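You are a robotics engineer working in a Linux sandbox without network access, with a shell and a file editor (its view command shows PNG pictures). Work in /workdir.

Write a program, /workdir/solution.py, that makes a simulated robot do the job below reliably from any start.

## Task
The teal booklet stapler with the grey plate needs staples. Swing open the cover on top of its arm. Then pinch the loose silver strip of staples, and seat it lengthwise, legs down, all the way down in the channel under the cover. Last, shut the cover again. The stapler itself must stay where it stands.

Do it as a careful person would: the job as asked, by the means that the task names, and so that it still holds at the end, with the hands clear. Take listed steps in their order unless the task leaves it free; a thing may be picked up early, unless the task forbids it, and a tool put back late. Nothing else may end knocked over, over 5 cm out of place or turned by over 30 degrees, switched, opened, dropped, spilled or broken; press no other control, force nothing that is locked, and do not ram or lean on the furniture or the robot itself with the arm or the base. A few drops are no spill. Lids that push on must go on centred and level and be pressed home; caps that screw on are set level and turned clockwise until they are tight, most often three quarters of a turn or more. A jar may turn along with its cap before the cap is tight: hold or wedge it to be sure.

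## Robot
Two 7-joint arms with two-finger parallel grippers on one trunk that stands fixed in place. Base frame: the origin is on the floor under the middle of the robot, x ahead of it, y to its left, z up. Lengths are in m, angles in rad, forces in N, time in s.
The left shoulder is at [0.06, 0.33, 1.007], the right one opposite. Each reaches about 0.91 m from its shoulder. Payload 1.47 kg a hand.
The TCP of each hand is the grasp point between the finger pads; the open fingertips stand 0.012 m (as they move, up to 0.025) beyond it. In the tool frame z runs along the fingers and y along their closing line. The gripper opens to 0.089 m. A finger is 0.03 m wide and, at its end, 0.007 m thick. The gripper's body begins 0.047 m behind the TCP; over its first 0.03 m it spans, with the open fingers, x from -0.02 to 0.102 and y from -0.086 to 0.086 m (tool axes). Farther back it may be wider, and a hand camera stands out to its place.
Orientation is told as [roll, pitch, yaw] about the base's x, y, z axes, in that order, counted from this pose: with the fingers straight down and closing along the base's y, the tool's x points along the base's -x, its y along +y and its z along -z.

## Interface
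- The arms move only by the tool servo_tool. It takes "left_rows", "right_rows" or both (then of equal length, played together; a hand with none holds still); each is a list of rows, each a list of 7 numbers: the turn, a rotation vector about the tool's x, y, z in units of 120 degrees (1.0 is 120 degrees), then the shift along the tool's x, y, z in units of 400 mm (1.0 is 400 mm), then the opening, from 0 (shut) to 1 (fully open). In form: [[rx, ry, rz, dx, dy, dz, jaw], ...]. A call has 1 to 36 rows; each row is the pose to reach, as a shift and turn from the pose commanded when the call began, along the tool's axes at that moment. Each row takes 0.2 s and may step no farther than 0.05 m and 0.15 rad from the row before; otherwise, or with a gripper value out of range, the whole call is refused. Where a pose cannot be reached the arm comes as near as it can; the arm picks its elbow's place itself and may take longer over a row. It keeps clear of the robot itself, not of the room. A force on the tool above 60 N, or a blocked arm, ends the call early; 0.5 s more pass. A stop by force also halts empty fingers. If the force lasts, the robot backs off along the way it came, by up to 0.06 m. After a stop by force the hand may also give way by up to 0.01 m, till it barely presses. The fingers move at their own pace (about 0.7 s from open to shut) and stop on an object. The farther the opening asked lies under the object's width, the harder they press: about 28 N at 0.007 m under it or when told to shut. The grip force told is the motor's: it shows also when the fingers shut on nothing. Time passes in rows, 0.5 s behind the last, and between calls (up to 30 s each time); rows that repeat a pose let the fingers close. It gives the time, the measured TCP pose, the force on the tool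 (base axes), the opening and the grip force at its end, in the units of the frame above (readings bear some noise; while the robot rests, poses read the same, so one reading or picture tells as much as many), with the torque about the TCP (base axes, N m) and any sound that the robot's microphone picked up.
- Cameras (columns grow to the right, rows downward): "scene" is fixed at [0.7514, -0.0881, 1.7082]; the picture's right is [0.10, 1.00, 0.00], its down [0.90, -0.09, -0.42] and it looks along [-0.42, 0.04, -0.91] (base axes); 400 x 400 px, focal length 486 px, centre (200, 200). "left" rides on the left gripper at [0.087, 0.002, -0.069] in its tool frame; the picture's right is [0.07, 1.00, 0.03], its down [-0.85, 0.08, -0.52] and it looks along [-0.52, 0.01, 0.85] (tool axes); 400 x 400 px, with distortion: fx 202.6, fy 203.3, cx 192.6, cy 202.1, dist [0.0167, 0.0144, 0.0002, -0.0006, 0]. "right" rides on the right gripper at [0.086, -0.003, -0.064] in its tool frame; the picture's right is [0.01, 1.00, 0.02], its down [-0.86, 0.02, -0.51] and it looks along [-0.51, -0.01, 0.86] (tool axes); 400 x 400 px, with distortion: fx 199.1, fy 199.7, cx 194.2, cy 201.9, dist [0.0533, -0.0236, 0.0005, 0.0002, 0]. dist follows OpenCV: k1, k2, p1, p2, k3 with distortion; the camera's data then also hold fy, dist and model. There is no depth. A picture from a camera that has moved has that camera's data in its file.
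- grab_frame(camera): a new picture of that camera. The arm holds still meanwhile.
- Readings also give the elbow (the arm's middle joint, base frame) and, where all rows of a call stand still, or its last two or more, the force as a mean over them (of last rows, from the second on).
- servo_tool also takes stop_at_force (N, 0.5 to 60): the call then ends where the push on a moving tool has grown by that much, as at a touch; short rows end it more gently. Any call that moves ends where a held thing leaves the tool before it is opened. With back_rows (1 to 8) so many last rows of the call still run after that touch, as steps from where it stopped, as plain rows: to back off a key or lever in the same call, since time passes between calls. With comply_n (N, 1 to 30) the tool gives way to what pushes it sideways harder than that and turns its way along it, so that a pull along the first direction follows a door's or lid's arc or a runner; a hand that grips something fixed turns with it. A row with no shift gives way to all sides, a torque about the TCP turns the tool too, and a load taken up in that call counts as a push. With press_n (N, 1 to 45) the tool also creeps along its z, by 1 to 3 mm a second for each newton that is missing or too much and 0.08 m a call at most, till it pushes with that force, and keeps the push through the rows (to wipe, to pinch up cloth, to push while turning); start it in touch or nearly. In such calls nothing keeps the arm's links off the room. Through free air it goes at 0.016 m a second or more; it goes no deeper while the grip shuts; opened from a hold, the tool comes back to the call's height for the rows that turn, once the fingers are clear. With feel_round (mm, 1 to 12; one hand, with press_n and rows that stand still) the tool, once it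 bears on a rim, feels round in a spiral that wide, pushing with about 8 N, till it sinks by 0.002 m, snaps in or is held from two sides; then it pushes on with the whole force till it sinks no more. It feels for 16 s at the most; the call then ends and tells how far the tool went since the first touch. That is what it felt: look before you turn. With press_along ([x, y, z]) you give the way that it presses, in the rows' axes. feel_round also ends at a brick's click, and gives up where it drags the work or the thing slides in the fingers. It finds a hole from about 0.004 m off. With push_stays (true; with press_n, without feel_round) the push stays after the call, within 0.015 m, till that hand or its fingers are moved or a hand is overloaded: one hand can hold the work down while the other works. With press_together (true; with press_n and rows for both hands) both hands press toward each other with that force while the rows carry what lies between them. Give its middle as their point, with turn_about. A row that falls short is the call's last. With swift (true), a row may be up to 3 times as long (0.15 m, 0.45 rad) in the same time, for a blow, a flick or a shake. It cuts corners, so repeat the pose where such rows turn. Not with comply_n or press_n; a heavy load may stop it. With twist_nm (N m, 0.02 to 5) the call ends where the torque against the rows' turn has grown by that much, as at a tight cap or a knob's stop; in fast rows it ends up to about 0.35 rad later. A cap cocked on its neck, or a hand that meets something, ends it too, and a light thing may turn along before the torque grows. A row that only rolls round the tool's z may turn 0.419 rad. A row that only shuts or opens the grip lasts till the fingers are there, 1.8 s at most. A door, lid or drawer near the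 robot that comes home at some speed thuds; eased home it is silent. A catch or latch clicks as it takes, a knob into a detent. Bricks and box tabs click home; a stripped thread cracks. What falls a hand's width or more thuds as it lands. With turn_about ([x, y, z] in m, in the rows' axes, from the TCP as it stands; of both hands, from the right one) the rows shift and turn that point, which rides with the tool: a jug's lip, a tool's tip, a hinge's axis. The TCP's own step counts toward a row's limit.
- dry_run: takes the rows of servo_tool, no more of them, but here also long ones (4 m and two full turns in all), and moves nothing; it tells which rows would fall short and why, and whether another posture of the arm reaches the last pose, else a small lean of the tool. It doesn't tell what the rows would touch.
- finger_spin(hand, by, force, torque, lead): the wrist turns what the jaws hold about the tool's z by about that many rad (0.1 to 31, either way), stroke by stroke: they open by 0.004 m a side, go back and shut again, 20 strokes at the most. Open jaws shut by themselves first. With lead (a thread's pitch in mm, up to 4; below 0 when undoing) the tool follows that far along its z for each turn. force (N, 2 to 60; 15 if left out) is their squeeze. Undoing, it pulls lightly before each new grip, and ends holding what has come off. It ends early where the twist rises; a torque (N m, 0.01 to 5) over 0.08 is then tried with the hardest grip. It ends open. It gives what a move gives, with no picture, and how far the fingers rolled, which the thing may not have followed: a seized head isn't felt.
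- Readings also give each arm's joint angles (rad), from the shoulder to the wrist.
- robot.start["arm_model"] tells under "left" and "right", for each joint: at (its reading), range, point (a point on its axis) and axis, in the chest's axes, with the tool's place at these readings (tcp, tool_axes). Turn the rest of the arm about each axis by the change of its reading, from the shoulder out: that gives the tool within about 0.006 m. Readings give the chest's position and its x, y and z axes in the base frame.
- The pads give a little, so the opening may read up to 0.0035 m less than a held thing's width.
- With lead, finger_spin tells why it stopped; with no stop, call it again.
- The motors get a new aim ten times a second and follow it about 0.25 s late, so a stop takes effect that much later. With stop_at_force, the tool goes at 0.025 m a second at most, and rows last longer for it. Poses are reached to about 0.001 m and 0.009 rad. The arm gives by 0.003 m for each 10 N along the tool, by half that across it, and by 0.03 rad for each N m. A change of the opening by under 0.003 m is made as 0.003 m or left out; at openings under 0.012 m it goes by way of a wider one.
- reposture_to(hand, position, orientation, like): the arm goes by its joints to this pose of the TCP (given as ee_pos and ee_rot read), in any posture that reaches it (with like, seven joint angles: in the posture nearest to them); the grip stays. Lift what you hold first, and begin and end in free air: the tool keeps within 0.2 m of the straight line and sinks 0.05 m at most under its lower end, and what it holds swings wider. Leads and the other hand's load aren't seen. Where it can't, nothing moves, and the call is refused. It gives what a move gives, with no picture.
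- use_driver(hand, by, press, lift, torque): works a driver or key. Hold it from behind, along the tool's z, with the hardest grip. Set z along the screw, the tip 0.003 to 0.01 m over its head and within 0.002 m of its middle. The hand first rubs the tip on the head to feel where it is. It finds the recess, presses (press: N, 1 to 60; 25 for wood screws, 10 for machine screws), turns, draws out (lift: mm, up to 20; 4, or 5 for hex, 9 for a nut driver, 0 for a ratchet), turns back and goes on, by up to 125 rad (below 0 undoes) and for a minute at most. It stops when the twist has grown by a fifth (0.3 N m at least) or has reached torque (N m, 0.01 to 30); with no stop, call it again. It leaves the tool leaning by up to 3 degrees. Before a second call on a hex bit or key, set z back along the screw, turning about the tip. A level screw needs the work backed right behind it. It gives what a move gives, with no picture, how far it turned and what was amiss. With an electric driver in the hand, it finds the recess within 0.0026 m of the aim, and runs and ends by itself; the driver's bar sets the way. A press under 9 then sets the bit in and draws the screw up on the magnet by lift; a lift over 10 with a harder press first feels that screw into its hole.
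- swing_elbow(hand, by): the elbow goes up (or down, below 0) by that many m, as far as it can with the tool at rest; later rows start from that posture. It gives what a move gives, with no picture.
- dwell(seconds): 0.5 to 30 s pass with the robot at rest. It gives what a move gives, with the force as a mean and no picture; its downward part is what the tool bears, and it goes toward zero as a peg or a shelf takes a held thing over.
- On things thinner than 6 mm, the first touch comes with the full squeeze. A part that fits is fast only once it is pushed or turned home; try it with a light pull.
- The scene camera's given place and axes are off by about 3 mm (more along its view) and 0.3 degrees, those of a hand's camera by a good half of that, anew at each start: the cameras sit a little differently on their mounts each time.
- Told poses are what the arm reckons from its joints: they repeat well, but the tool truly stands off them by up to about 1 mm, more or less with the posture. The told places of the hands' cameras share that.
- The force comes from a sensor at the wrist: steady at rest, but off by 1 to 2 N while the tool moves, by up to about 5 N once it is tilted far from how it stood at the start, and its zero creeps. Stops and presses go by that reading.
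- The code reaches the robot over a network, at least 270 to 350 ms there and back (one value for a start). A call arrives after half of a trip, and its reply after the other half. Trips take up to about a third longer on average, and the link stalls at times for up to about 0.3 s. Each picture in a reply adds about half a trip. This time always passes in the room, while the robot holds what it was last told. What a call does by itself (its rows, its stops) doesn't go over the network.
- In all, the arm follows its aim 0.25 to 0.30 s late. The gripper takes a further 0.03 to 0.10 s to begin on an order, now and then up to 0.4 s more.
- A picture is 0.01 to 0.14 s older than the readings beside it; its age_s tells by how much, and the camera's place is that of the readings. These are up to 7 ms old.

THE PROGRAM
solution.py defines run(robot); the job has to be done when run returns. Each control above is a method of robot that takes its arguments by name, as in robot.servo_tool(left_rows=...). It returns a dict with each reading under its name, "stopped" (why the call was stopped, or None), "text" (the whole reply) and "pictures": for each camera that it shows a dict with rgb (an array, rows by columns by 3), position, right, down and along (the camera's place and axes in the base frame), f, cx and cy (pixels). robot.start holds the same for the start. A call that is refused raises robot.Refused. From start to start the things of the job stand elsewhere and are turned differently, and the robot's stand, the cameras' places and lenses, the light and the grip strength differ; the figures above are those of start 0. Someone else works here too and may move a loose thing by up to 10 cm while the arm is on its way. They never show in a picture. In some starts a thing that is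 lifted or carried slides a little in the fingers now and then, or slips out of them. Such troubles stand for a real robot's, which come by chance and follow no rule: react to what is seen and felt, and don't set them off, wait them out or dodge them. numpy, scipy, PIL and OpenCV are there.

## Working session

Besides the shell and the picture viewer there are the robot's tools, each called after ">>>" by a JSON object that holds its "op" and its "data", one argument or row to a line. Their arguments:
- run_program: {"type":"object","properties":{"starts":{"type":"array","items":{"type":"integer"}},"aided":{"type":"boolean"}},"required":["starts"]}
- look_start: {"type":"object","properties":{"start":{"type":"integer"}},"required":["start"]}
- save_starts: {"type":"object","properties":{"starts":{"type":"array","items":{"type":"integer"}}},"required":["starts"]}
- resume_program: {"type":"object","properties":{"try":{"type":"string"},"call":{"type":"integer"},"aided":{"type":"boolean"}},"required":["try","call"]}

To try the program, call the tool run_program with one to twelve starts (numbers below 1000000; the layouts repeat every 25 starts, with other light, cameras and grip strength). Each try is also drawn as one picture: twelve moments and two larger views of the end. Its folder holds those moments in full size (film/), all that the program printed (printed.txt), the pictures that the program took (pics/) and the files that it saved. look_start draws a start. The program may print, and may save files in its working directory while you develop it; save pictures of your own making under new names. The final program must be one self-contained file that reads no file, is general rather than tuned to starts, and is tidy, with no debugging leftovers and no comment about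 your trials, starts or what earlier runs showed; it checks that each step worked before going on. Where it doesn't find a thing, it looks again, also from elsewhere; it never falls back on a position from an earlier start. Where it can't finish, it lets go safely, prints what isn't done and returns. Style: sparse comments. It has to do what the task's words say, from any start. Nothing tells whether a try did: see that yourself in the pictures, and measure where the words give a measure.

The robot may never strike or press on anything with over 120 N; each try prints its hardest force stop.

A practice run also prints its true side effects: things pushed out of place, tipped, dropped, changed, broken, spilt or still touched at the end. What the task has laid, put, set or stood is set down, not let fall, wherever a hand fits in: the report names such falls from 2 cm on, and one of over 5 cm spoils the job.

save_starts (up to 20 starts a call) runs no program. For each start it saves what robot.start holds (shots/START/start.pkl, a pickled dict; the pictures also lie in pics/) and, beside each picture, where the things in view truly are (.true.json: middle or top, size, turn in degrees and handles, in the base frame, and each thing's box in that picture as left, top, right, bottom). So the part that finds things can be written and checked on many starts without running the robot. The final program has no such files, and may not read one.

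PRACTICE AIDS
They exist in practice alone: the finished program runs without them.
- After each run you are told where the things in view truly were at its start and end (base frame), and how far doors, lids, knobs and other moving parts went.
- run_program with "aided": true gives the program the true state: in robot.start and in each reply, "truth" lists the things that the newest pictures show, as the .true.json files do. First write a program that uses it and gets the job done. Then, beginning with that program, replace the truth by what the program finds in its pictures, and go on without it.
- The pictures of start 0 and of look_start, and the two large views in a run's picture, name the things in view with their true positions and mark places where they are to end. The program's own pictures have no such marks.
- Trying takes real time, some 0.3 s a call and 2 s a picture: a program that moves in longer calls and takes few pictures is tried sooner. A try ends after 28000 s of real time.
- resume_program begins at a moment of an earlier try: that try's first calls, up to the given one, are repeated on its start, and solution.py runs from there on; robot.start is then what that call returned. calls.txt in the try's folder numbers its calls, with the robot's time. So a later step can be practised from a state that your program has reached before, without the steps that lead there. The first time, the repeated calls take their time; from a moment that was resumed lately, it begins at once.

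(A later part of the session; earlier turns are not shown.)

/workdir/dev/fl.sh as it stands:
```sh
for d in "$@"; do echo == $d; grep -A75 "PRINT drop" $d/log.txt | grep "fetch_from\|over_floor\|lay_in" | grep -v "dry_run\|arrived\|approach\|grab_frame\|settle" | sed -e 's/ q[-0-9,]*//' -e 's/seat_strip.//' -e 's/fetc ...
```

View /workdir/dev/m.png

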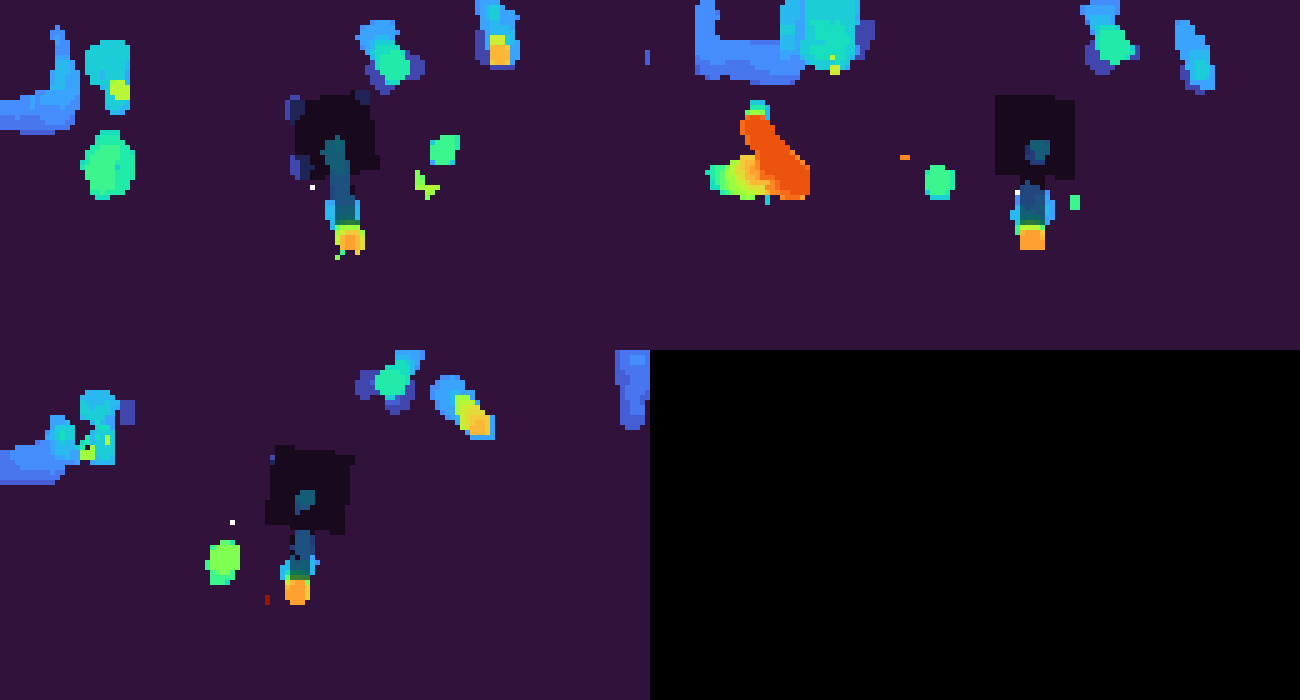

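```bash
cd /workdir; for f in $(grep -l "slide_out" runs/*/log.txt); do grep -H "slide_out \|slide_out/touch\|slide_out/grip" $f | grep "op0.000" | sed -e 's/ q[-0-9,]*//' -e 's/seat_strip.reach_strip.//' -e 's/ ##.*//' -e 's/runs.//' -e 's/.log.txt//' -e 's/ t[0-9.]* / /' -e 's/op0.0000//' -e 's/cov[0-9]*//'| cut -c1-140; done | tail -70
```

```text
105_start17:380 slide_out/touch l31 p[ 662.4 -186.5  826.8] f[ 0.7 -0.7  1.4]   strip[ 648 -196  795] yaw30 tilt0
105_start17:381 slide_out l1 p[ 663.2 -186.9  826.7] f[-0.2 -0.2  4.6]   strip[ 648 -197  795] yaw30 tilt0
105_start17:382 slide_out/grip l1 p[ 663.2 -186.9  826.7] f[-0.1 -0.1  4.7]   strip[ 648 -197  795] yaw30 tilt0
105_start17:383 slide_out l9 p[ 702.3 -187.5  826.6] f[-0.5 -0.8  4.7]   strip[ 688 -198  795] yaw30 tilt0
105_start17:384 slide_out/touch l23 p[ 703.  -187.7  826.7] f[ 0.3 -0.9  1.6]   strip[ 688 -198  795] yaw30 tilt0
105_start17:385 slide_out/grip l1 p[ 701.9 -186.7  826.8] f[ 0.3 -1.   0.8]   strip[ 687 -197  795] yaw30 tilt0
105_start17:386 slide_out l3 p[ 701.4 -187.2  851.4] f[ 0.  -0.6  0.5]   strip[ 687 -197  795] yaw30 tilt0
111_start15:197 slide_out/grip l1 p[600.3  71.4 834.8] f[0.1 0.7 0.9]   strip[614  76 806] yaw-36 tilt0
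111_start17:368 slide_out/touch r31 p[ 626.5 -161.2  831.6] f[-0.2 -0.7  1. ]   strip[ 617 -145  812] yaw-169 tilt10
111_start17:369 slide_out r1 p[ 626.6 -161.1  832.2] f[ 0.1 -0.8  0.4]   strip[ 618 -145  812] yaw-169 tilt10
111_start17:370 slide_out/grip r1 p[ 626.7 -161.   832.4] f[ 0.2 -0.6  0.2]   strip[ 618 -145  812] yaw-169 tilt10
111_start17:371 slide_out r9 p[ 627.5 -121.9  833.2] f[ 0.1 -1.   0.1]   strip[ 624 -109  811] yaw-169 tilt8
111_start17:372 slide_out/touch r23 p[ 627.4 -121.5  831.6] f[-0.2 -0.9  0.7]   strip[ 624 -109  811] yaw-169 tilt8
111_start17:373 slide_out/grip r1 p[ 627.4 -121.5  831.6] f[ 0.1 -1.   0.4]   strip[ 624 -109  811] yaw-169 tilt8
111_start17:374 slide_out r3 p[ 627.7 -121.   856.6] f[ 0.  -0.8  0.3]   strip[ 624 -108  811] yaw-170 tilt8
111_start22:176 slide_out/touch r31 p[587.1 -22.  849.5] f[ 0.8 -0.4  0.8]   strip[589 -19 820] yaw172 tilt9
111_start22:177 slide_out r1 p[587.5 -22.  849.2] f[ 0.2 -0.4  5.5]   strip[589 -19 820] yaw172 tilt10
111_start22:178 slide_out/grip r1 p[587.4 -22.4 849.2] f[ 0.1 -0.9  5.5]   strip[589 -19 820] yaw172 tilt12
111_start22:179 slide_out r25 p[612.7  94.4 846. ] f[ 0.1 -0.2  0. ]   strip[595  28 803] yaw171 tilt0
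111_start22:180 slide_out/touch r23 p[611.9  94.9 827.9] f[ 0.5 -0.5  1. ]   strip[595  28 803] yaw171 tilt0
111_start22:181 slide_out/grip r1 p[612.   95.  827.9] f[ 0.7 -0.5  0.6]   strip[595  28 803] yaw171 tilt0
111_start22:182 slide_out r3 p[611.9  94.9 852.8] f[ 0.5 -0.2  0.1]   strip[595  28 803] yaw171 tilt0
112_start419:187 slide_out/grip l1 p[582.7 -11.2 835.7] f[ 0.4 -0.3 -0.5] 
112_start419:188 slide_out l16 p[640.4  42.9 840.2] f[ 0.1 -0.4 -0.3] 
112_start419:189 slide_out/touch l23 p[641.7  43.  827.3] f[ 0.3 -0.1  0.4] 
112_start419:225 slide_out/grip l1 p[580.5  -2.7 836.4] f[ 0.3 -0.7 -0.4] 
112_start419:226 slide_out l16 p[638.4  52.7 841. ] f[ 0.3 -0.5 -0.4] 
112_start419:227 slide_out/touch l23 p[639.   52.5 828.4] f[ 0.3 -0.4  0.2] 
114_start8:89 slide_out/grip l1 p[606.4  80.9 829.3] f[ 0.   0.2 -0.2]   strip[551  26 803] yaw68 tilt0
114_start8:90 slide_out l8 p[577.5  52.8 830.3] f[ 0.4  0.1 -0.1]   strip[551  26 803] yaw68 tilt0
114_start8:91 slide_out/touch l23 p[577.8  52.6 827.7] f[-0.1  0.4  0.5]   strip[551  26 803] yaw68 tilt0
```

```bash
cd /workdir && cat build.sh && wc -l src/* && cat src/f_job.py
```

```text
#!/bin/sh
cd /workdir
cat src/*.py "$@" > solution.py
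python -m py_compile solution.py && rm -rf __pycache__
  131 src/a_geom.py
  175 src/b_stapler.py
  122 src/c_table.py
  134 src/d_strip.py
  233 src/e_hand.py
  658 src/f_job.py
 1453 total


# ---------------------------------------------------------------- the job

Stance = collections.namedtuple("Stance", "merit hand heading lean pos rot")
LEVER, WIDE_OPEN, SEAT, REAR = 0.14, 96 * DEG, 0.098, 0.043
ALL_ROUND, SLEWS = np.arange(0, 360, 30) * DEG, np.radians([-70, -35, 0, 35, 70])
LEANS, HOOK_SKEWS = np.radians([35, 45, 55]), np.radians([0, 20, 40])
HOLDS = list(itertools.product((0.15, 0.178, 0.195), (0.027, 0.04, 0.053, 0.066),
                               np.radians([0, 12]), np.radians([0, 15, 24, 33, 42])))
RESTS = list(itertools.product((0.06, 0.1, 0.15), (-0.2, -0.14, 0.14, 0.2, 0.26)))
ROLL = {LEGS_DOWN: 0.0, ON_SIDE: 52 * DEG, LEGS_UP: 77 * DEG}
ASTRIDE, ABREAST, OVER_COVER = LENGTH + 0.012, WIDTH + 0.012, 0.046
# Where fingers can act on the strip: along it, across it, their heading, their opening, and how surely it follows.
PURCHASES = [(0.0, 0.0, 0.0, ABREAST, 2.0), (0.016, 0.0, 0.0, ABREAST, 1.7), (0.0, 0.017, 0.0, 0.0, 1.2),
             (0.0, 0.011, 90 * DEG, 0.0, 1.2), (0.016, 0.011, 90 * DEG, 0.0, 0.8), (0.037, 0.0, 90 * DEG, 0.0, 0.5),
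             (0.0, 0.0, 90 * DEG, 0.0, 0.1), (0.016, 0.0, 90 * DEG, 0.0, 0.0)]


def bite(lean):
    """Where the pads' corners take the strip so that they fit the channel: behind its middle, over its foot."""
    return 0.009 * np.cos(2 * lean), 0.0105 - 0.009 * np.sin(2 * lean)


def best_first(stances):
    return sorted(stances, key=lambda stance: -stance.merit)


class Job:
    def __init__(self, robot):
        self.hands = left, right = Hand(robot, "left"), Hand(robot, "right")
        left.mate, right.mate = right, left
        self.stapler = self.table = self.rolled_from = None
        self.leads, self.dead_ends = [], []
        self.survey_shifts = itertools.cycle((0.0, -0.06, 0.05))
        self.catch_is_stiff = self.seated = False

    # Looking round

    def survey(self):
        for hand in self.hands:
            if self.table:
                self.park(hand)
            hand.width = FULLY_OPEN
        move_both({hand: (np.array([0.40, 0.21 * hand.side, 1.17]), hand.aim_rot) for hand in self.hands})
        views, rot = [], facing(0, 30 * DEG)
        for row, x in enumerate(np.array([0.42, 0.52, 0.62]) + next(self.survey_shifts)):
            for y in np.array([0.14, 0.0, -0.14]) * (-1) ** row:
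                move_both({hand: (hand.within_reach(np.array([x, y + 0.21 * hand.side, 1.18]), rot), rot)
                           for hand in self.hands})
                views += [hand.look() for hand in self.hands]
        return views

    def find_things(self):
        views = self.survey()
        for hand in self.hands:
            own = [view for view in views if view.hand == hand.name]
            offset = mount_offset(own)
            hand.mount_error = hand.mount_error + offset
            for view in own:
                view.origin = view.origin + view.tool @ offset
        for guess in stapler_guesses(views, table_height(views)):
            guess[4] = cover_angle(views, guess)
            pose, agreement = fit_stapler(views, guess, [0.02, 0.02, 0.02, 0.2, 0.2])
            if agreement > 0.5:
                self.stapler, self.table = pose, Table(views, pose)
                self.leads = self.leads[:1] + strips_from_afar(views, self.table, pose)
                self.leads += [Strip(0.0, self.on_stapler("base", (0.14, y, FOOT))) for y in (-0.04, 0.04)]
                return
        raise Setback("the stapler was not found")

    def refit(self, views):
        slack = 0.004, 0.004, 0.001, 0.03, 0.05
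        pose, agreement = fit_stapler(views, self.stapler, slack, reaches=(10, 7, 5, 3, 2.5))
        if agreement < 0.4:
            raise Setback("the stapler is not as it was last seen")
        self.stapler = pose

    def see_cover(self, views):
        self.stapler[4] = cover_angle(views, self.stapler)
        self.refit(views)

    def on_stapler(self, part, point):
        return self.stapler[:3] + part_axes(self.stapler)[part] @ point

    # Getting about

    def room(self, hand, pos, rot, width, slews=(0.0,)):
        """The gap between the arm and what stands on the table. That from the fingers to the stapler counts triple."""
        centres, radii = hand.balls(pos, rot, width, slews)
        gaps = stapler_distance(self.stapler, centres) - radii
        return min(np.min(self.table.distance(centres) - radii), np.min(np.where(radii < 0.03, 3 * gaps, gaps - 0.005)))

    def ease(self, hand, pos, rot, width):
        """About 1 for a pose with room and reach to spare, 0 for one without."""
        room, spare = self.room(hand, pos, rot, width), hand.spare_reach(pos, rot)
        if min(room, spare) < 0.005:
            return 0.0
        leeway = np.interp(self.room(hand, pos, rot, width, SLEWS), [-0.02, 0.03], [0, 0.4])
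        flip = np.interp(hand.wrist_bend(pos, rot), [-30 * DEG, 10 * DEG], [0.5, 1])
        ease = (10 * min(room, 0.04) + leeway + 6 * min(spare, 0.035)) * flip
        return max(ease - 0.5 * self.failures(hand, pos, rot), 0.0)

    def failures(self, hand, pos, rot):
        return sum(who is hand and np.linalg.norm((where - pos)[:2]) < 0.02 and np.allclose(how, rot, atol=0.1)
                   for who, where, how in self.dead_ends)

    def shun(self, stance):
        self.dead_ends.append((stance.hand, stance.pos, stance.rot))

    def stances(self, point, headings, leans, width, hands=None):
        """Ways to bring the corners of the pads to a point."""
        found = []
        for hand, heading, lean in itertools.product(hands or self.hands, headings, leans):
            rot = facing(heading, lean)
            pos = point - rot @ pad_corner(width)
            twist = abs(wrap(heading - hand.bearing(pos)))
            ease = twist < 112 * DEG and self.ease(hand, pos, rot, width)
            if ease:
                merit = ease - 0.05 * twist + 0.02 * np.trace(rot.T @ hand.aim_rot)
                found.append(Stance(merit, hand, heading, lean, pos, rot))
        return best_first(found)

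    def travel(self, hand, pos, rot):
        """Go up, across at the lowest clear level, and down; in short stretches where the wrist has no leeway."""
        def room(poses, slews):
            return min(self.room(hand, *pose, hand.width, slews) for pose in poses)

        ends = [(hand.aim, hand.aim_rot), (pos, rot)]
        lowest, safe = max(hand.aim[2], pos[2]), self.table.z + 0.32
        for level in [*np.arange(lowest, safe, 0.02), max(lowest, safe)]:
            stops = [(hand.within_reach(np.array([*p[:2], level]), r), r) for p, r in ends]
            poses = [(hand.within_reach(p, r), r) for p, r in hand.path(stops + ends[1:], step=0.03)]
            if all(room(poses, slews) >= min(0.04, room(ends, slews) - 0.004) for slews in ([0.0], SLEWS)):
                break
        self.dead_ends.append((hand, pos, rot))
        while poses:
            hand.raise_elbow()
            slews = [hand.slew()]
            count = 10 if room(poses[:10], np.r_[SLEWS, SLEWS / 2 + slews]) > 0.005 else 2
            stretch, poses = poses[:count], poses[count:]
            if room(stretch, slews) < min(room([(hand.pos, hand.rot)], slews) - 0.004, 0):
                raise Setback("the arm has no room")
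            if not hand.can_follow(stretch):
                raise Setback("the arm does not reach")
            felt = np.linalg.norm(hand.force)
            hand.follow(stretch)
            if np.linalg.norm(hand.force) > max(felt, 9):
                raise Setback("the hand met something")
        self.dead_ends.pop()

    def park(self, hand):
        try:
            if np.linalg.norm(hand.aim - hand.home[0]) > 0.02:
                self.travel(hand, *hand.home)
            if abs(hand.joints - HOME_JOINTS).max() < 80 * DEG:
                return
        except Setback:
            with contextlib.suppress(Setback):
                hand.shift((self.table.z + 0.4 - hand.aim[2]) * Z, step=0.02)
        hand.unwind()

    def approach(self, hand, pos, rot, width):
        """Travel, and arrive with the shoulder's joints well away from their ends."""
        hand.width = width
        self.travel(hand, pos, rot)
        if abs(hand.joints[2]) > 100 * DEG and not self.holds(hand):
            self.travel(hand, np.array([*pos[:2], self.table.z + 0.34]), rot)
            hand.turn_shoulder_over()
            self.travel(hand, pos, rot)

    def hover(self, stance, height, width):
        self.park(stance.hand.mate)
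        self.approach(stance.hand, stance.pos + height * Z, stance.rot, width)
        return stance.hand

    def withdraw(self):
        """Put down or let go of what is held, and take both hands away."""
        for hand in sorted(self.hands, key=lambda hand: -hand.pos[2]) if self.table else []:
            try:
                hand.relax()
                if self.holds(hand):
                    hand.touch((self.table.z - hand.pos[2]) * Z, step=0.003)
                if hand.opening > hand.width + 0.002:
                    hand.grip(min(hand.opening + 0.012, FULLY_OPEN))
                if self.room(hand, hand.pos, hand.rot, hand.width, []) < 0.03:
                    with contextlib.suppress(Setback):
                        hand.shift(-0.03 * hand.rot[:, 2], step=0.01)
                self.park(hand)
            except (Setback, hand.robot.Refused) as reason:
                print(f"The {hand.name} hand stopped on its way back: {reason}.")

    # Opening the cover

    def cover_axes(self, angle):
        return part_axes([*self.stapler[:4], angle])["cover"]

    def pinch_pose(self, angle, back=0.0):
        rot = facing(self.stapler[3], 35 * DEG + 0.75 * max(angle - 55 * DEG, 0))
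        return self.stapler[:3] + LEVER * self.cover_axes(angle)[:, 0] - (0.017 + back) * rot[:, 2], rot

    def pinched_angle(self, hand):
        x, _, z = (hand.pos + 0.017 * hand.rot[:, 2] - self.stapler[:3]) @ self.cover_axes(0)
        return np.arctan2(z, x)

    def hook_pose(self, hand, skew, back=0.0):
        """The shut fingers slanting in under the cover's lip from the side."""
        rot = self.cover_axes(0) @ facing(-90 * DEG * hand.side, 60 * DEG, skew * hand.side)
        lip = self.on_stapler("arm", (0.149 + 0.007 / np.cos(skew), 0.0155 * hand.side, -0.009))
        return lip - rot @ (0.015, 0, 0.012 + back), rot

    def hook_ease(self, hand):
        """How easily a hand gets under the lip, and how far from square."""
        return max((self.ease(hand, *self.hook_pose(hand, skew, 0.04), 0.0) * (1 - skew / 2), skew)
                   for skew in HOOK_SKEWS)

    def hold_pose(self, hand, hold, height):
        """The shut fingertips over a spot of the plate, the hand leaning back and to its own side."""
        x, y, lean, roll = hold
        rot = turn(Z, self.stapler[3]) @ turn(X, -roll * hand.side) @ facing(15 * DEG * hand.side, lean)
        return self.on_stapler("base", (x, y * hand.side, PLATE_TOP + height)) - TIP * rot[:, 2], rot

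    def best_hold(self, worker, work_pose):
        """The merit and the way of holding the plate down beside the worker. Held near its middle it tips least."""
        holder, options = worker.mate, [(0.0, HOLDS[0])]
        there, sizes = worker.balls(*work_pose, OVER_COVER, [0.0])
        for hold in HOLDS:
            centres, radii = holder.balls(*self.hold_pose(holder, hold, 0.004), 0.0, [0.0])
            if np.min(spatial.distance_matrix(centres, there) - radii[:, None] - sizes) > 0.01:
                x, y, lean, roll = hold
                steadiness = 1.3 - 3 * abs(x - 0.17) - 8 * y - 0.2 * lean - 0.05 * roll
                options.append((steadiness * self.ease(holder, *self.hold_pose(holder, hold, 0.018), 0.0), hold))
        return max(options)

    def hold_plate(self, worker, work_pose):
        holder, (merit, hold) = worker.mate, self.best_hold(worker, work_pose)
        if not merit:
            raise Setback("there is no room to hold the plate")
        self.park(worker)
        holder.width = 0.0
        self.travel(holder, *self.hold_pose(holder, hold, 0.106))
        self.refit([holder.look()])
        self.travel(holder, *self.hold_pose(holder, hold, 0.018))
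        holder.tare = holder.force
        if not holder.touch(-0.025 * Z, force=3, step=0.002):
            raise Setback("the plate was not felt")

    def release_plate(self, holder):
        """Take both hands off, and see how the cover stands."""
        views = [holder.mate.look()]
        self.park(holder.mate)
        holder.relax()
        holder.shift(-0.03 * holder.rot[:, 2])
        self.travel(holder, self.on_stapler("base", (0.09, 0.115 * holder.side, 0.25)), holder.aim_rot)
        self.see_cover(views + [holder.look()])

    def pull_catch(self, worker):
        """Pull up harder and harder, against the other hand, until the hand gets away."""
        up = self.cover_axes(self.stapler[4])[:, 2]
        start = worker.pos @ up
        for pull in np.arange(3, 46, 3):
            worker.mate.bear_down(np.clip(1.6 * pull, 32, 48))
            worker.push(pull * up)
            if worker.pos @ up > start + 0.007:
                return
        raise Setback("the cover does not give")

    def pry_catch(self, worker):
        """Free a stiff catch from below, where the fingers need no grip."""
        skew = self.hook_ease(worker)[1]
        self.hold_plate(worker, self.hook_pose(worker, skew))
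        self.approach(worker, *self.hook_pose(worker, skew, back=0.04), 0.0)
        self.refit([worker.look()])
        worker.settle(*self.hook_pose(worker, skew))
        worker.tare = worker.force
        if worker.touch(0.012 * self.cover_axes(0)[:, 2]):
            self.pull_catch(worker)
        worker.relax()
        worker.shift(-0.04 * worker.rot[:, 2], step=0.015)
        self.release_plate(worker.mate)

    def swing_up(self, worker):
        self.hold_plate(worker, self.pinch_pose(0))
        worker.width = OVER_COVER
        self.travel(worker, *self.pinch_pose(self.stapler[4], back=0.05))
        worker.mate.bear_down(32)
        self.refit([worker.look()])
        worker.move(*self.pinch_pose(self.stapler[4]), step=0.012)
        worker.tare = worker.force
        worker.grip(0.023)
        if not 0.029 < worker.opening < 0.036:
            raise Setback("the fingers missed the cover")
        self.catch_is_stiff = True
        self.pull_catch(worker)
        worker.follow(worker.path(map(self.pinch_pose, np.linspace(self.pinched_angle(worker), WIDE_OPEN, 28)[1:])))
        if worker.opening < 0.029:
            raise Setback("the fingers slid off the cover")
        self.stapler[4], self.catch_is_stiff = self.pinched_angle(worker), False
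        worker.relax()
        worker.grip(0.05)
        worker.shift(-0.05 * worker.rot[:, 2], step=0.02)
< truncated lines 314-372 >
...     if strip.score < 0.55:
                strip = self.look_for_strip(lead, 0.19, 0.13)
                if 0.3 < strip.score < 0.55:
                    strip = self.look_for_strip(strip, 0.06, 0.03)
            if strip.score >= 0.55:
                self.leads = [strip]
                return strip
            self.leads.pop(0)
        raise Setback("the strip was not found")

    def purchases(self, strip):
        """Ways to move the strip sideways: merit, stance, opening, and the way that it is pushed, if any."""
        axes = turn(Z, strip.yaw)
        for (x, y, heading, width, merit), end, side in itertools.product(PURCHASES, (1, -1), (1, -1)):
            push = axes @ (-end * (x > LENGTH / 2), -side * (y > 0), 0)
            spot, headings = strip.foot + axes @ (end * x, side * y, 0.006), strip.yaw + heading + ALL_ROUND[::6]
            for stance in self.stances(spot, headings, [0.3, *LEANS], width)[:2]:
                yield merit + 0.5 * stance.merit, stance, width, push

    def far_from_edge(self, place, strip):
        """The table is sure only ahead of where the stapler's heel or the strip lies on it."""
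        return any(x >= 0.12 * abs(y) for x, y, _ in place - [self.stapler[:3] + 0.04 * X, strip.foot])

    def slides(self, strip):
        """Plans to slide the strip, never uphill."""
        purchases = list(self.purchases(strip))
        for heading, length in itertools.product(ALL_ROUND + self.stapler[3], (0.04, 0.08, 0.12)):
            shift = length * turn(Z, heading)[:, 0]
            levels = floor_level(self.stapler, footprint(strip) + np.linspace(0, shift[:2], 30)[:, None])
            if np.any(levels > levels[0]) or not self.far_from_edge(strip.foot + shift, strip):
                continue
            goal = strip._replace(foot=np.array([*(strip.foot + shift)[:2], self.table.z + levels[-1].max()]))
            bare = 0.7 if levels[-1].max() else self.table.bare(goal.foot)
            away = min(stapler_distance(self.stapler, goal.foot + 0.04 * Z), 0.08)
            worth = 0.5 * self.handiness(goal) + 4 * bare + 5 * away - 2 * length
            for merit, stance, width, push in purchases:
                if push @ shift >= 0.8 * length * push.any():
                    ease = min(self.ease(stance.hand, stance.pos + k / 3 * shift, stance.rot, width) for k in (1, 2, 3))
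                    if ease:
                        yield worth + merit + 0.5 * ease, stance, width, goal

    def slide_out(self, strip):
        """Bring the strip to where it can be pinched by its ends."""
        plans = list(self.slides(strip))
        if not plans:
            self.dead_ends.clear()
            raise Setback("the strip is out of reach")
        _, stance, width, goal = max(plans, key=lambda plan: plan[0])
        hand = self.hover(stance, 0.018, width)
        hand.touch(-0.03 * Z)
        on_top = not width and hand.corner()[2] > strip.foot[2] + 0.004
        hand.move(hand.aim + (-0.004 if on_top else 0.0015) * Z)
        hand.grip(0.0)
        hand.shift((goal.foot - strip.foot) * [1, 1, 0], step=0.005)
        hand.touch(-0.022 * Z)
        hand.grip(width)
        hand.shift(0.025 * Z, step=0.01)
        self.shun(stance)
        self.leads = [goal]

    def legs_point_up(self, view, strip, grasp):
        """Judge by the strip's ends; in doubt, by a slanting look at its far side."""
        depth = (groove(view, strip, (1, 0)) + groove(view, strip, (-1, 0))) / 2
        hand, width = grasp.hand, grasp.hand.width
        slanting = self.stances(strip.foot + 0.025 * Z, [grasp.heading], [20 * DEG], width, [hand])
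        slanting += self.stances(strip.foot + turn(Z, grasp.heading) @ (-0.08, 0, 0.025), [grasp.heading], [45 * DEG],
                                 width, [hand])
        if not (slanting and 0.015 < depth < 0.12):
            return depth > 0.05
        view = self.hover(slanting[0], 0.0, width).look()
        self.hover(grasp, 0.016, width)
        far_side = 0, np.sign(turn(Z, strip.yaw)[:, 1] @ (strip.foot - view.origin))
        return groove(view, sharpen(view, strip, (WIDTH, HEIGHT)), far_side) > 0.09

    def reach_strip(self):
        """Bring the open fingers just over the strip, wherever it lies by then."""
        strip = self.sight_strip()
        for _ in range(8):
            grasps = self.grasps(strip)
            if not grasps:
                self.slide_out(strip)
                strip = self.sight_strip()
                continue
            grasp = grasps[0]
            view = self.hover(grasp, 0.016, ASTRIDE + 0.008).look()
            seen = strip_from_near(view, self.table, self.stapler, strip.foot, 0.02)
            if seen.score < 0.45:
                self.shun(grasp)
                strip = self.sight_strip()
                continue
            if seen.lie == LEGS_DOWN and self.legs_point_up(view, seen, grasp):
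                seen = seen._replace(lie=LEGS_UP)
            if seen.lie != strip.lie or np.linalg.norm(seen.foot - strip.foot) > 0.006:
                strip = seen
                self.leads = [seen]
            else:
                spin = turn(Z, wrap(seen.yaw - strip.yaw, np.pi))
                return seen, grasp._replace(pos=seen.foot + spin @ (grasp.pos - strip.foot), rot=spin @ grasp.rot)
        raise Setback("the strip could not be got at")

    def lift_strip(self, grasp):
        hand = grasp.hand
        hand.width = ASTRIDE
        hand.settle(grasp.pos + 0.008 * Z, grasp.rot)
        if not hand.touch(-0.018 * Z) or hand.pos[2] > grasp.pos[2] + 0.004:
            self.shun(grasp)
            raise Setback("the fingers did not come down beside the strip")
        sink = (tip_length(LENGTH) - tip_length(ASTRIDE)) * np.cos(grasp.lean)
        hand.move(hand.aim + (bite(grasp.lean)[1] + sink) * Z)
        hand.grip(LENGTH - 0.005)
        hand.shift(0.02 * Z, step=0.008)
        self.check_held(hand)

    def holds(self, hand):
        return hand.width < LENGTH - 0.004 and abs(hand.opening - LENGTH) < 0.0025

    def check_held(self, hand):
        if not self.holds(hand):
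            raise Setback("the strip is not in the fingers")

    def resting_place(self, strip, grasp):
        """Where to lay the strip so that it is easy to pinch; rolled a quarter turn unless its legs point down."""
        feet = [self.on_stapler("base", (x, y, FOOT)) for x, y in RESTS]
        options, lean = [(-np.inf, grasp, strip)], grasp.lean - ROLL[strip.lie]
        for foot in [foot for foot in feet if self.far_from_edge(foot, strip)] + [strip.foot]:
            worth = 5 * self.table.bare(foot) - 5 * np.linalg.norm(foot - grasp.hand.pos)
            for stance in self.stances(foot, grasp.heading + ALL_ROUND, [lean], ASTRIDE, [grasp.hand]):
                there = strip._replace(foot=foot, yaw=stance.heading + np.pi / 2, lie=LEGS_DOWN)
                rolls_on = strip.lie == LEGS_UP and bool(self.stances(foot, [stance.heading], LEANS, ASTRIDE))
                options.append((worth + stance.merit + self.handiness(there) + 2 * rolls_on, stance, there))
        return max(options, key=lambda option: option[0])[1:]

    def set_down(self, stance, there):
        hand = self.hover(stance, 0.025, stance.hand.width)
        self.check_held(hand)
        hand.touch(-0.032 * Z)
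        hand.grip(ASTRIDE + 0.008)
        self.leads = [there]
        hand.shift(0.03 * Z)

    # Seating the strip

    def channel_pose(self, hand, lean, height, x=SEAT, aside=0.0, width=LENGTH):
        """The hand leaning in from its own side, with the corners of its pads this high over the channel's floor."""
        rot = part_axes(self.stapler)["arm"] @ facing(-90 * DEG * hand.side, lean)
        point = self.on_stapler("arm", (x, hand.side * bite(lean)[0] + aside, FLOOR + height))
        return point - rot @ pad_corner(width), rot

    def channel_ease(self, hand, lean):
        return self.ease(hand, *self.channel_pose(hand, lean, 0.024), ASTRIDE)

    def over_floor(self, hand):
        return (hand.corner() - self.stapler[:3]) @ part_axes(self.stapler)["arm"][:, 2] - FLOOR

    def lay_in(self, grasp):
        """Set the strip on the channel's floor. A drop would set it sliding down the slope."""
        hand = grasp.hand
        self.travel(hand, *self.channel_pose(hand, grasp.lean, 0.026))
        self.refit([hand.look()])
        forward, _, up = part_axes(self.stapler)["arm"].T
        for aside in (0.0, 0.0025, -0.0025, 0.005, -0.005):
            self.check_held(hand)
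            hand.settle(*self.channel_pose(hand, grasp.lean, 0.018, aside=aside * hand.side))
            if hand.touch(-0.022 * up) and self.over_floor(hand) < 0.0065:
                break
        else:
            raise Setback("the strip does not go down into the channel")
        self.check_held(hand)
        hand.grip(ASTRIDE)
        self.seated = True
        hand.move(hand.aim + 0.001 * up)
        hand.move(hand.aim - 0.003 * forward, step=0.001)
        hand.move(hand.aim + 0.03 * up, step=0.005)

    def rake_forward(self, hand):
        """Draw or push what lies in the channel to its front, with the shut fingertips."""
        forward, _, up = part_axes(self.stapler)["arm"].T
        hand.settle(*self.channel_pose(hand, LEANS[0], 0.02, REAR, width=0.0))
        hand.touch(-0.023 * up)
        on_top = self.over_floor(hand) > 0.003
        hand.move(hand.aim + (-0.001 if on_top else 0.001) * up)
        hand.move(hand.aim + (0.054 if on_top else 0.015) * forward, step=0.002)
        hand.move(hand.aim + 0.014 * up, step=0.001)

    def fetch_from_channel(self, hand):
        """Take out a strip that fell into the channel, since it may have turned over. Tells whether one is held."""
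        for _ in range(3):
            self.approach(hand, *self.channel_pose(hand, LEANS[0], 0.04), 0.0)
            self.refit([hand.look()])
            self.rake_forward(hand)
            up, hand.width = part_axes(self.stapler)["arm"][:, 2], LENGTH + 0.03
            hand.move(*self.channel_pose(hand, LEANS[0], 0.018, SEAT - 0.008, width=hand.width), step=0.01)
            if hand.touch(-0.021 * up) and self.over_floor(hand) < 0.004:
                tips = hand.aim + tip_length(hand.width) * hand.rot[:, 2] + 0.001 * up
                while hand.width > LENGTH:
                    hand.width -= 0.007
                    hand.move(tips - tip_length(hand.width) * hand.rot[:, 2])
            hand.move(hand.aim + 0.03 * up, step=0.005)
            if self.holds(hand):
                return True
        return False

    def carry(self, strip, grasp):
        """Take the strip into the channel or, where this grasp does not allow that, lay it better."""
        if not ROLL[strip.lie] and self.channel_ease(grasp.hand, grasp.lean):
            self.lift_strip(grasp)
            self.lay_in(grasp)
        else:
            stance, there = self.resting_place(strip, grasp)
            self.lift_strip(grasp)
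            self.set_down(stance, there)
            self.rolled_from = stance.heading if ROLL[strip.lie] else None

    def seat_strip(self):
        self.open_cover()
        for _ in range(20):
            if self.seated:
                return
            if not any(self.channel_ease(hand, lean) for hand in self.hands for lean in LEANS):
                self.dead_ends.clear()
                raise Setback("no hand has room at the channel")
            strip, grasp = self.reach_strip()
            hand = grasp.hand
            try:
                self.carry(strip, grasp)
            except Setback:
                if self.holds(hand):
                    self.set_down(*self.resting_place(strip, grasp))
                if hand.width > LENGTH:
                    raise
                print("The strip slipped from the fingers.")
                under = hand.corner() - 0.04 * hand.rot[:, 0]
                self.leads, self.rolled_from = [Strip(0.0, np.array([*under[:2], self.table.z]))], None
                if over_stapler(self.stapler, hand.corner()[:2], 0.02)[1] and self.fetch_from_channel(hand):
                    self.set_down(*self.resting_place(strip._replace(lie=LEGS_DOWN), grasp._replace(lean=LEANS[0])))
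        raise Setback("the strip could not be carried legs down")

    # Shutting the cover

    def stroke_pose(self, angle, along=0.135):
        """The shut fingertips lying against the top of the cover."""
        rot, axes = facing(self.stapler[3], 35 * DEG), self.cover_axes(angle)
        tip = axes @ (along, 0, 0.0065 + 0.015 * abs(rot[:, 0] @ axes[:, 2]))
        return self.stapler[:3] + tip - TIP * rot[:, 2], rot

    def stroke_down(self, hand):
        start = self.stapler[4] + 6 * DEG
        pos, rot = self.stroke_pose(start + 6 * DEG)
        self.travel(hand, self.on_stapler("base", (-0.08, 0.03 * hand.side, 0.27)), rot)
        hand.follow(hand.path([(pos + 0.05 * Z, rot), self.stroke_pose(start)]))
        hand.follow(hand.path(map(self.stroke_pose, np.arange(3.5 * DEG, start, 3 * DEG)[::-1])))
        hand.shift(0.03 * Z, step=0.015)
        self.stapler[4] = 2.5 * DEG

    def feel_cover(self, hand):
        """Come down on the cover's end; tells how much higher it stands than when shut."""
        hand.tare = hand.force
        if not hand.touch(-0.035 * Z, force=3, step=0.002):
            raise Setback("the cover was not felt")
        return hand.pos[2] - self.stroke_pose(0.0, along=0.157)[0][2]

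    def shut_cover(self):
        hand = max(self.hands, key=lambda hand: hand.spare_reach(*self.stroke_pose(0)))
        self.park(hand.mate)
        hand.width, hand.clicked = 0.0, False
        if self.stapler[4] > 5 * DEG:
            self.stroke_down(hand)
        pos, rot = self.stroke_pose(6 * DEG, along=0.159)
        self.travel(hand, pos, rot)
        before = self.feel_cover(hand)
        for press in np.minimum(np.arange(8, 72, 4), 58):
            if before > 0.001 and not hand.clicked:
                hand.push(-press * Z, briefly=press > 28)
        hand.move(pos, step=0.002)
        after = self.feel_cover(hand)
        hand.move(pos + 0.04 * Z, step=0.01)
        if after > (0.005 if hand.clicked else max(0.0015, before - 0.003)):
            raise Setback("the cover did not latch")


def run(robot):
    job = Job(robot)
    steps = [("open the cover", job.open_cover, 5), ("seat the strip", job.seat_strip, 6),
             ("shut the cover", job.shut_cover, 3)]
    for done, (name, step, attempts) in enumerate(steps):
        for attempt in range(attempts):
            try:
                if attempt or not done:
                    job.find_things()
                step()
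                break
            except (Setback, robot.Refused) as reason:
                print(f"Could not {name}: {reason}.")
                job.withdraw()
        else:
            print("Not done: " + ", ".join(step[0] for step in steps[done:]) + ".")
            return
    job.withdraw()
    print("The stapler is loaded and shut.")
```

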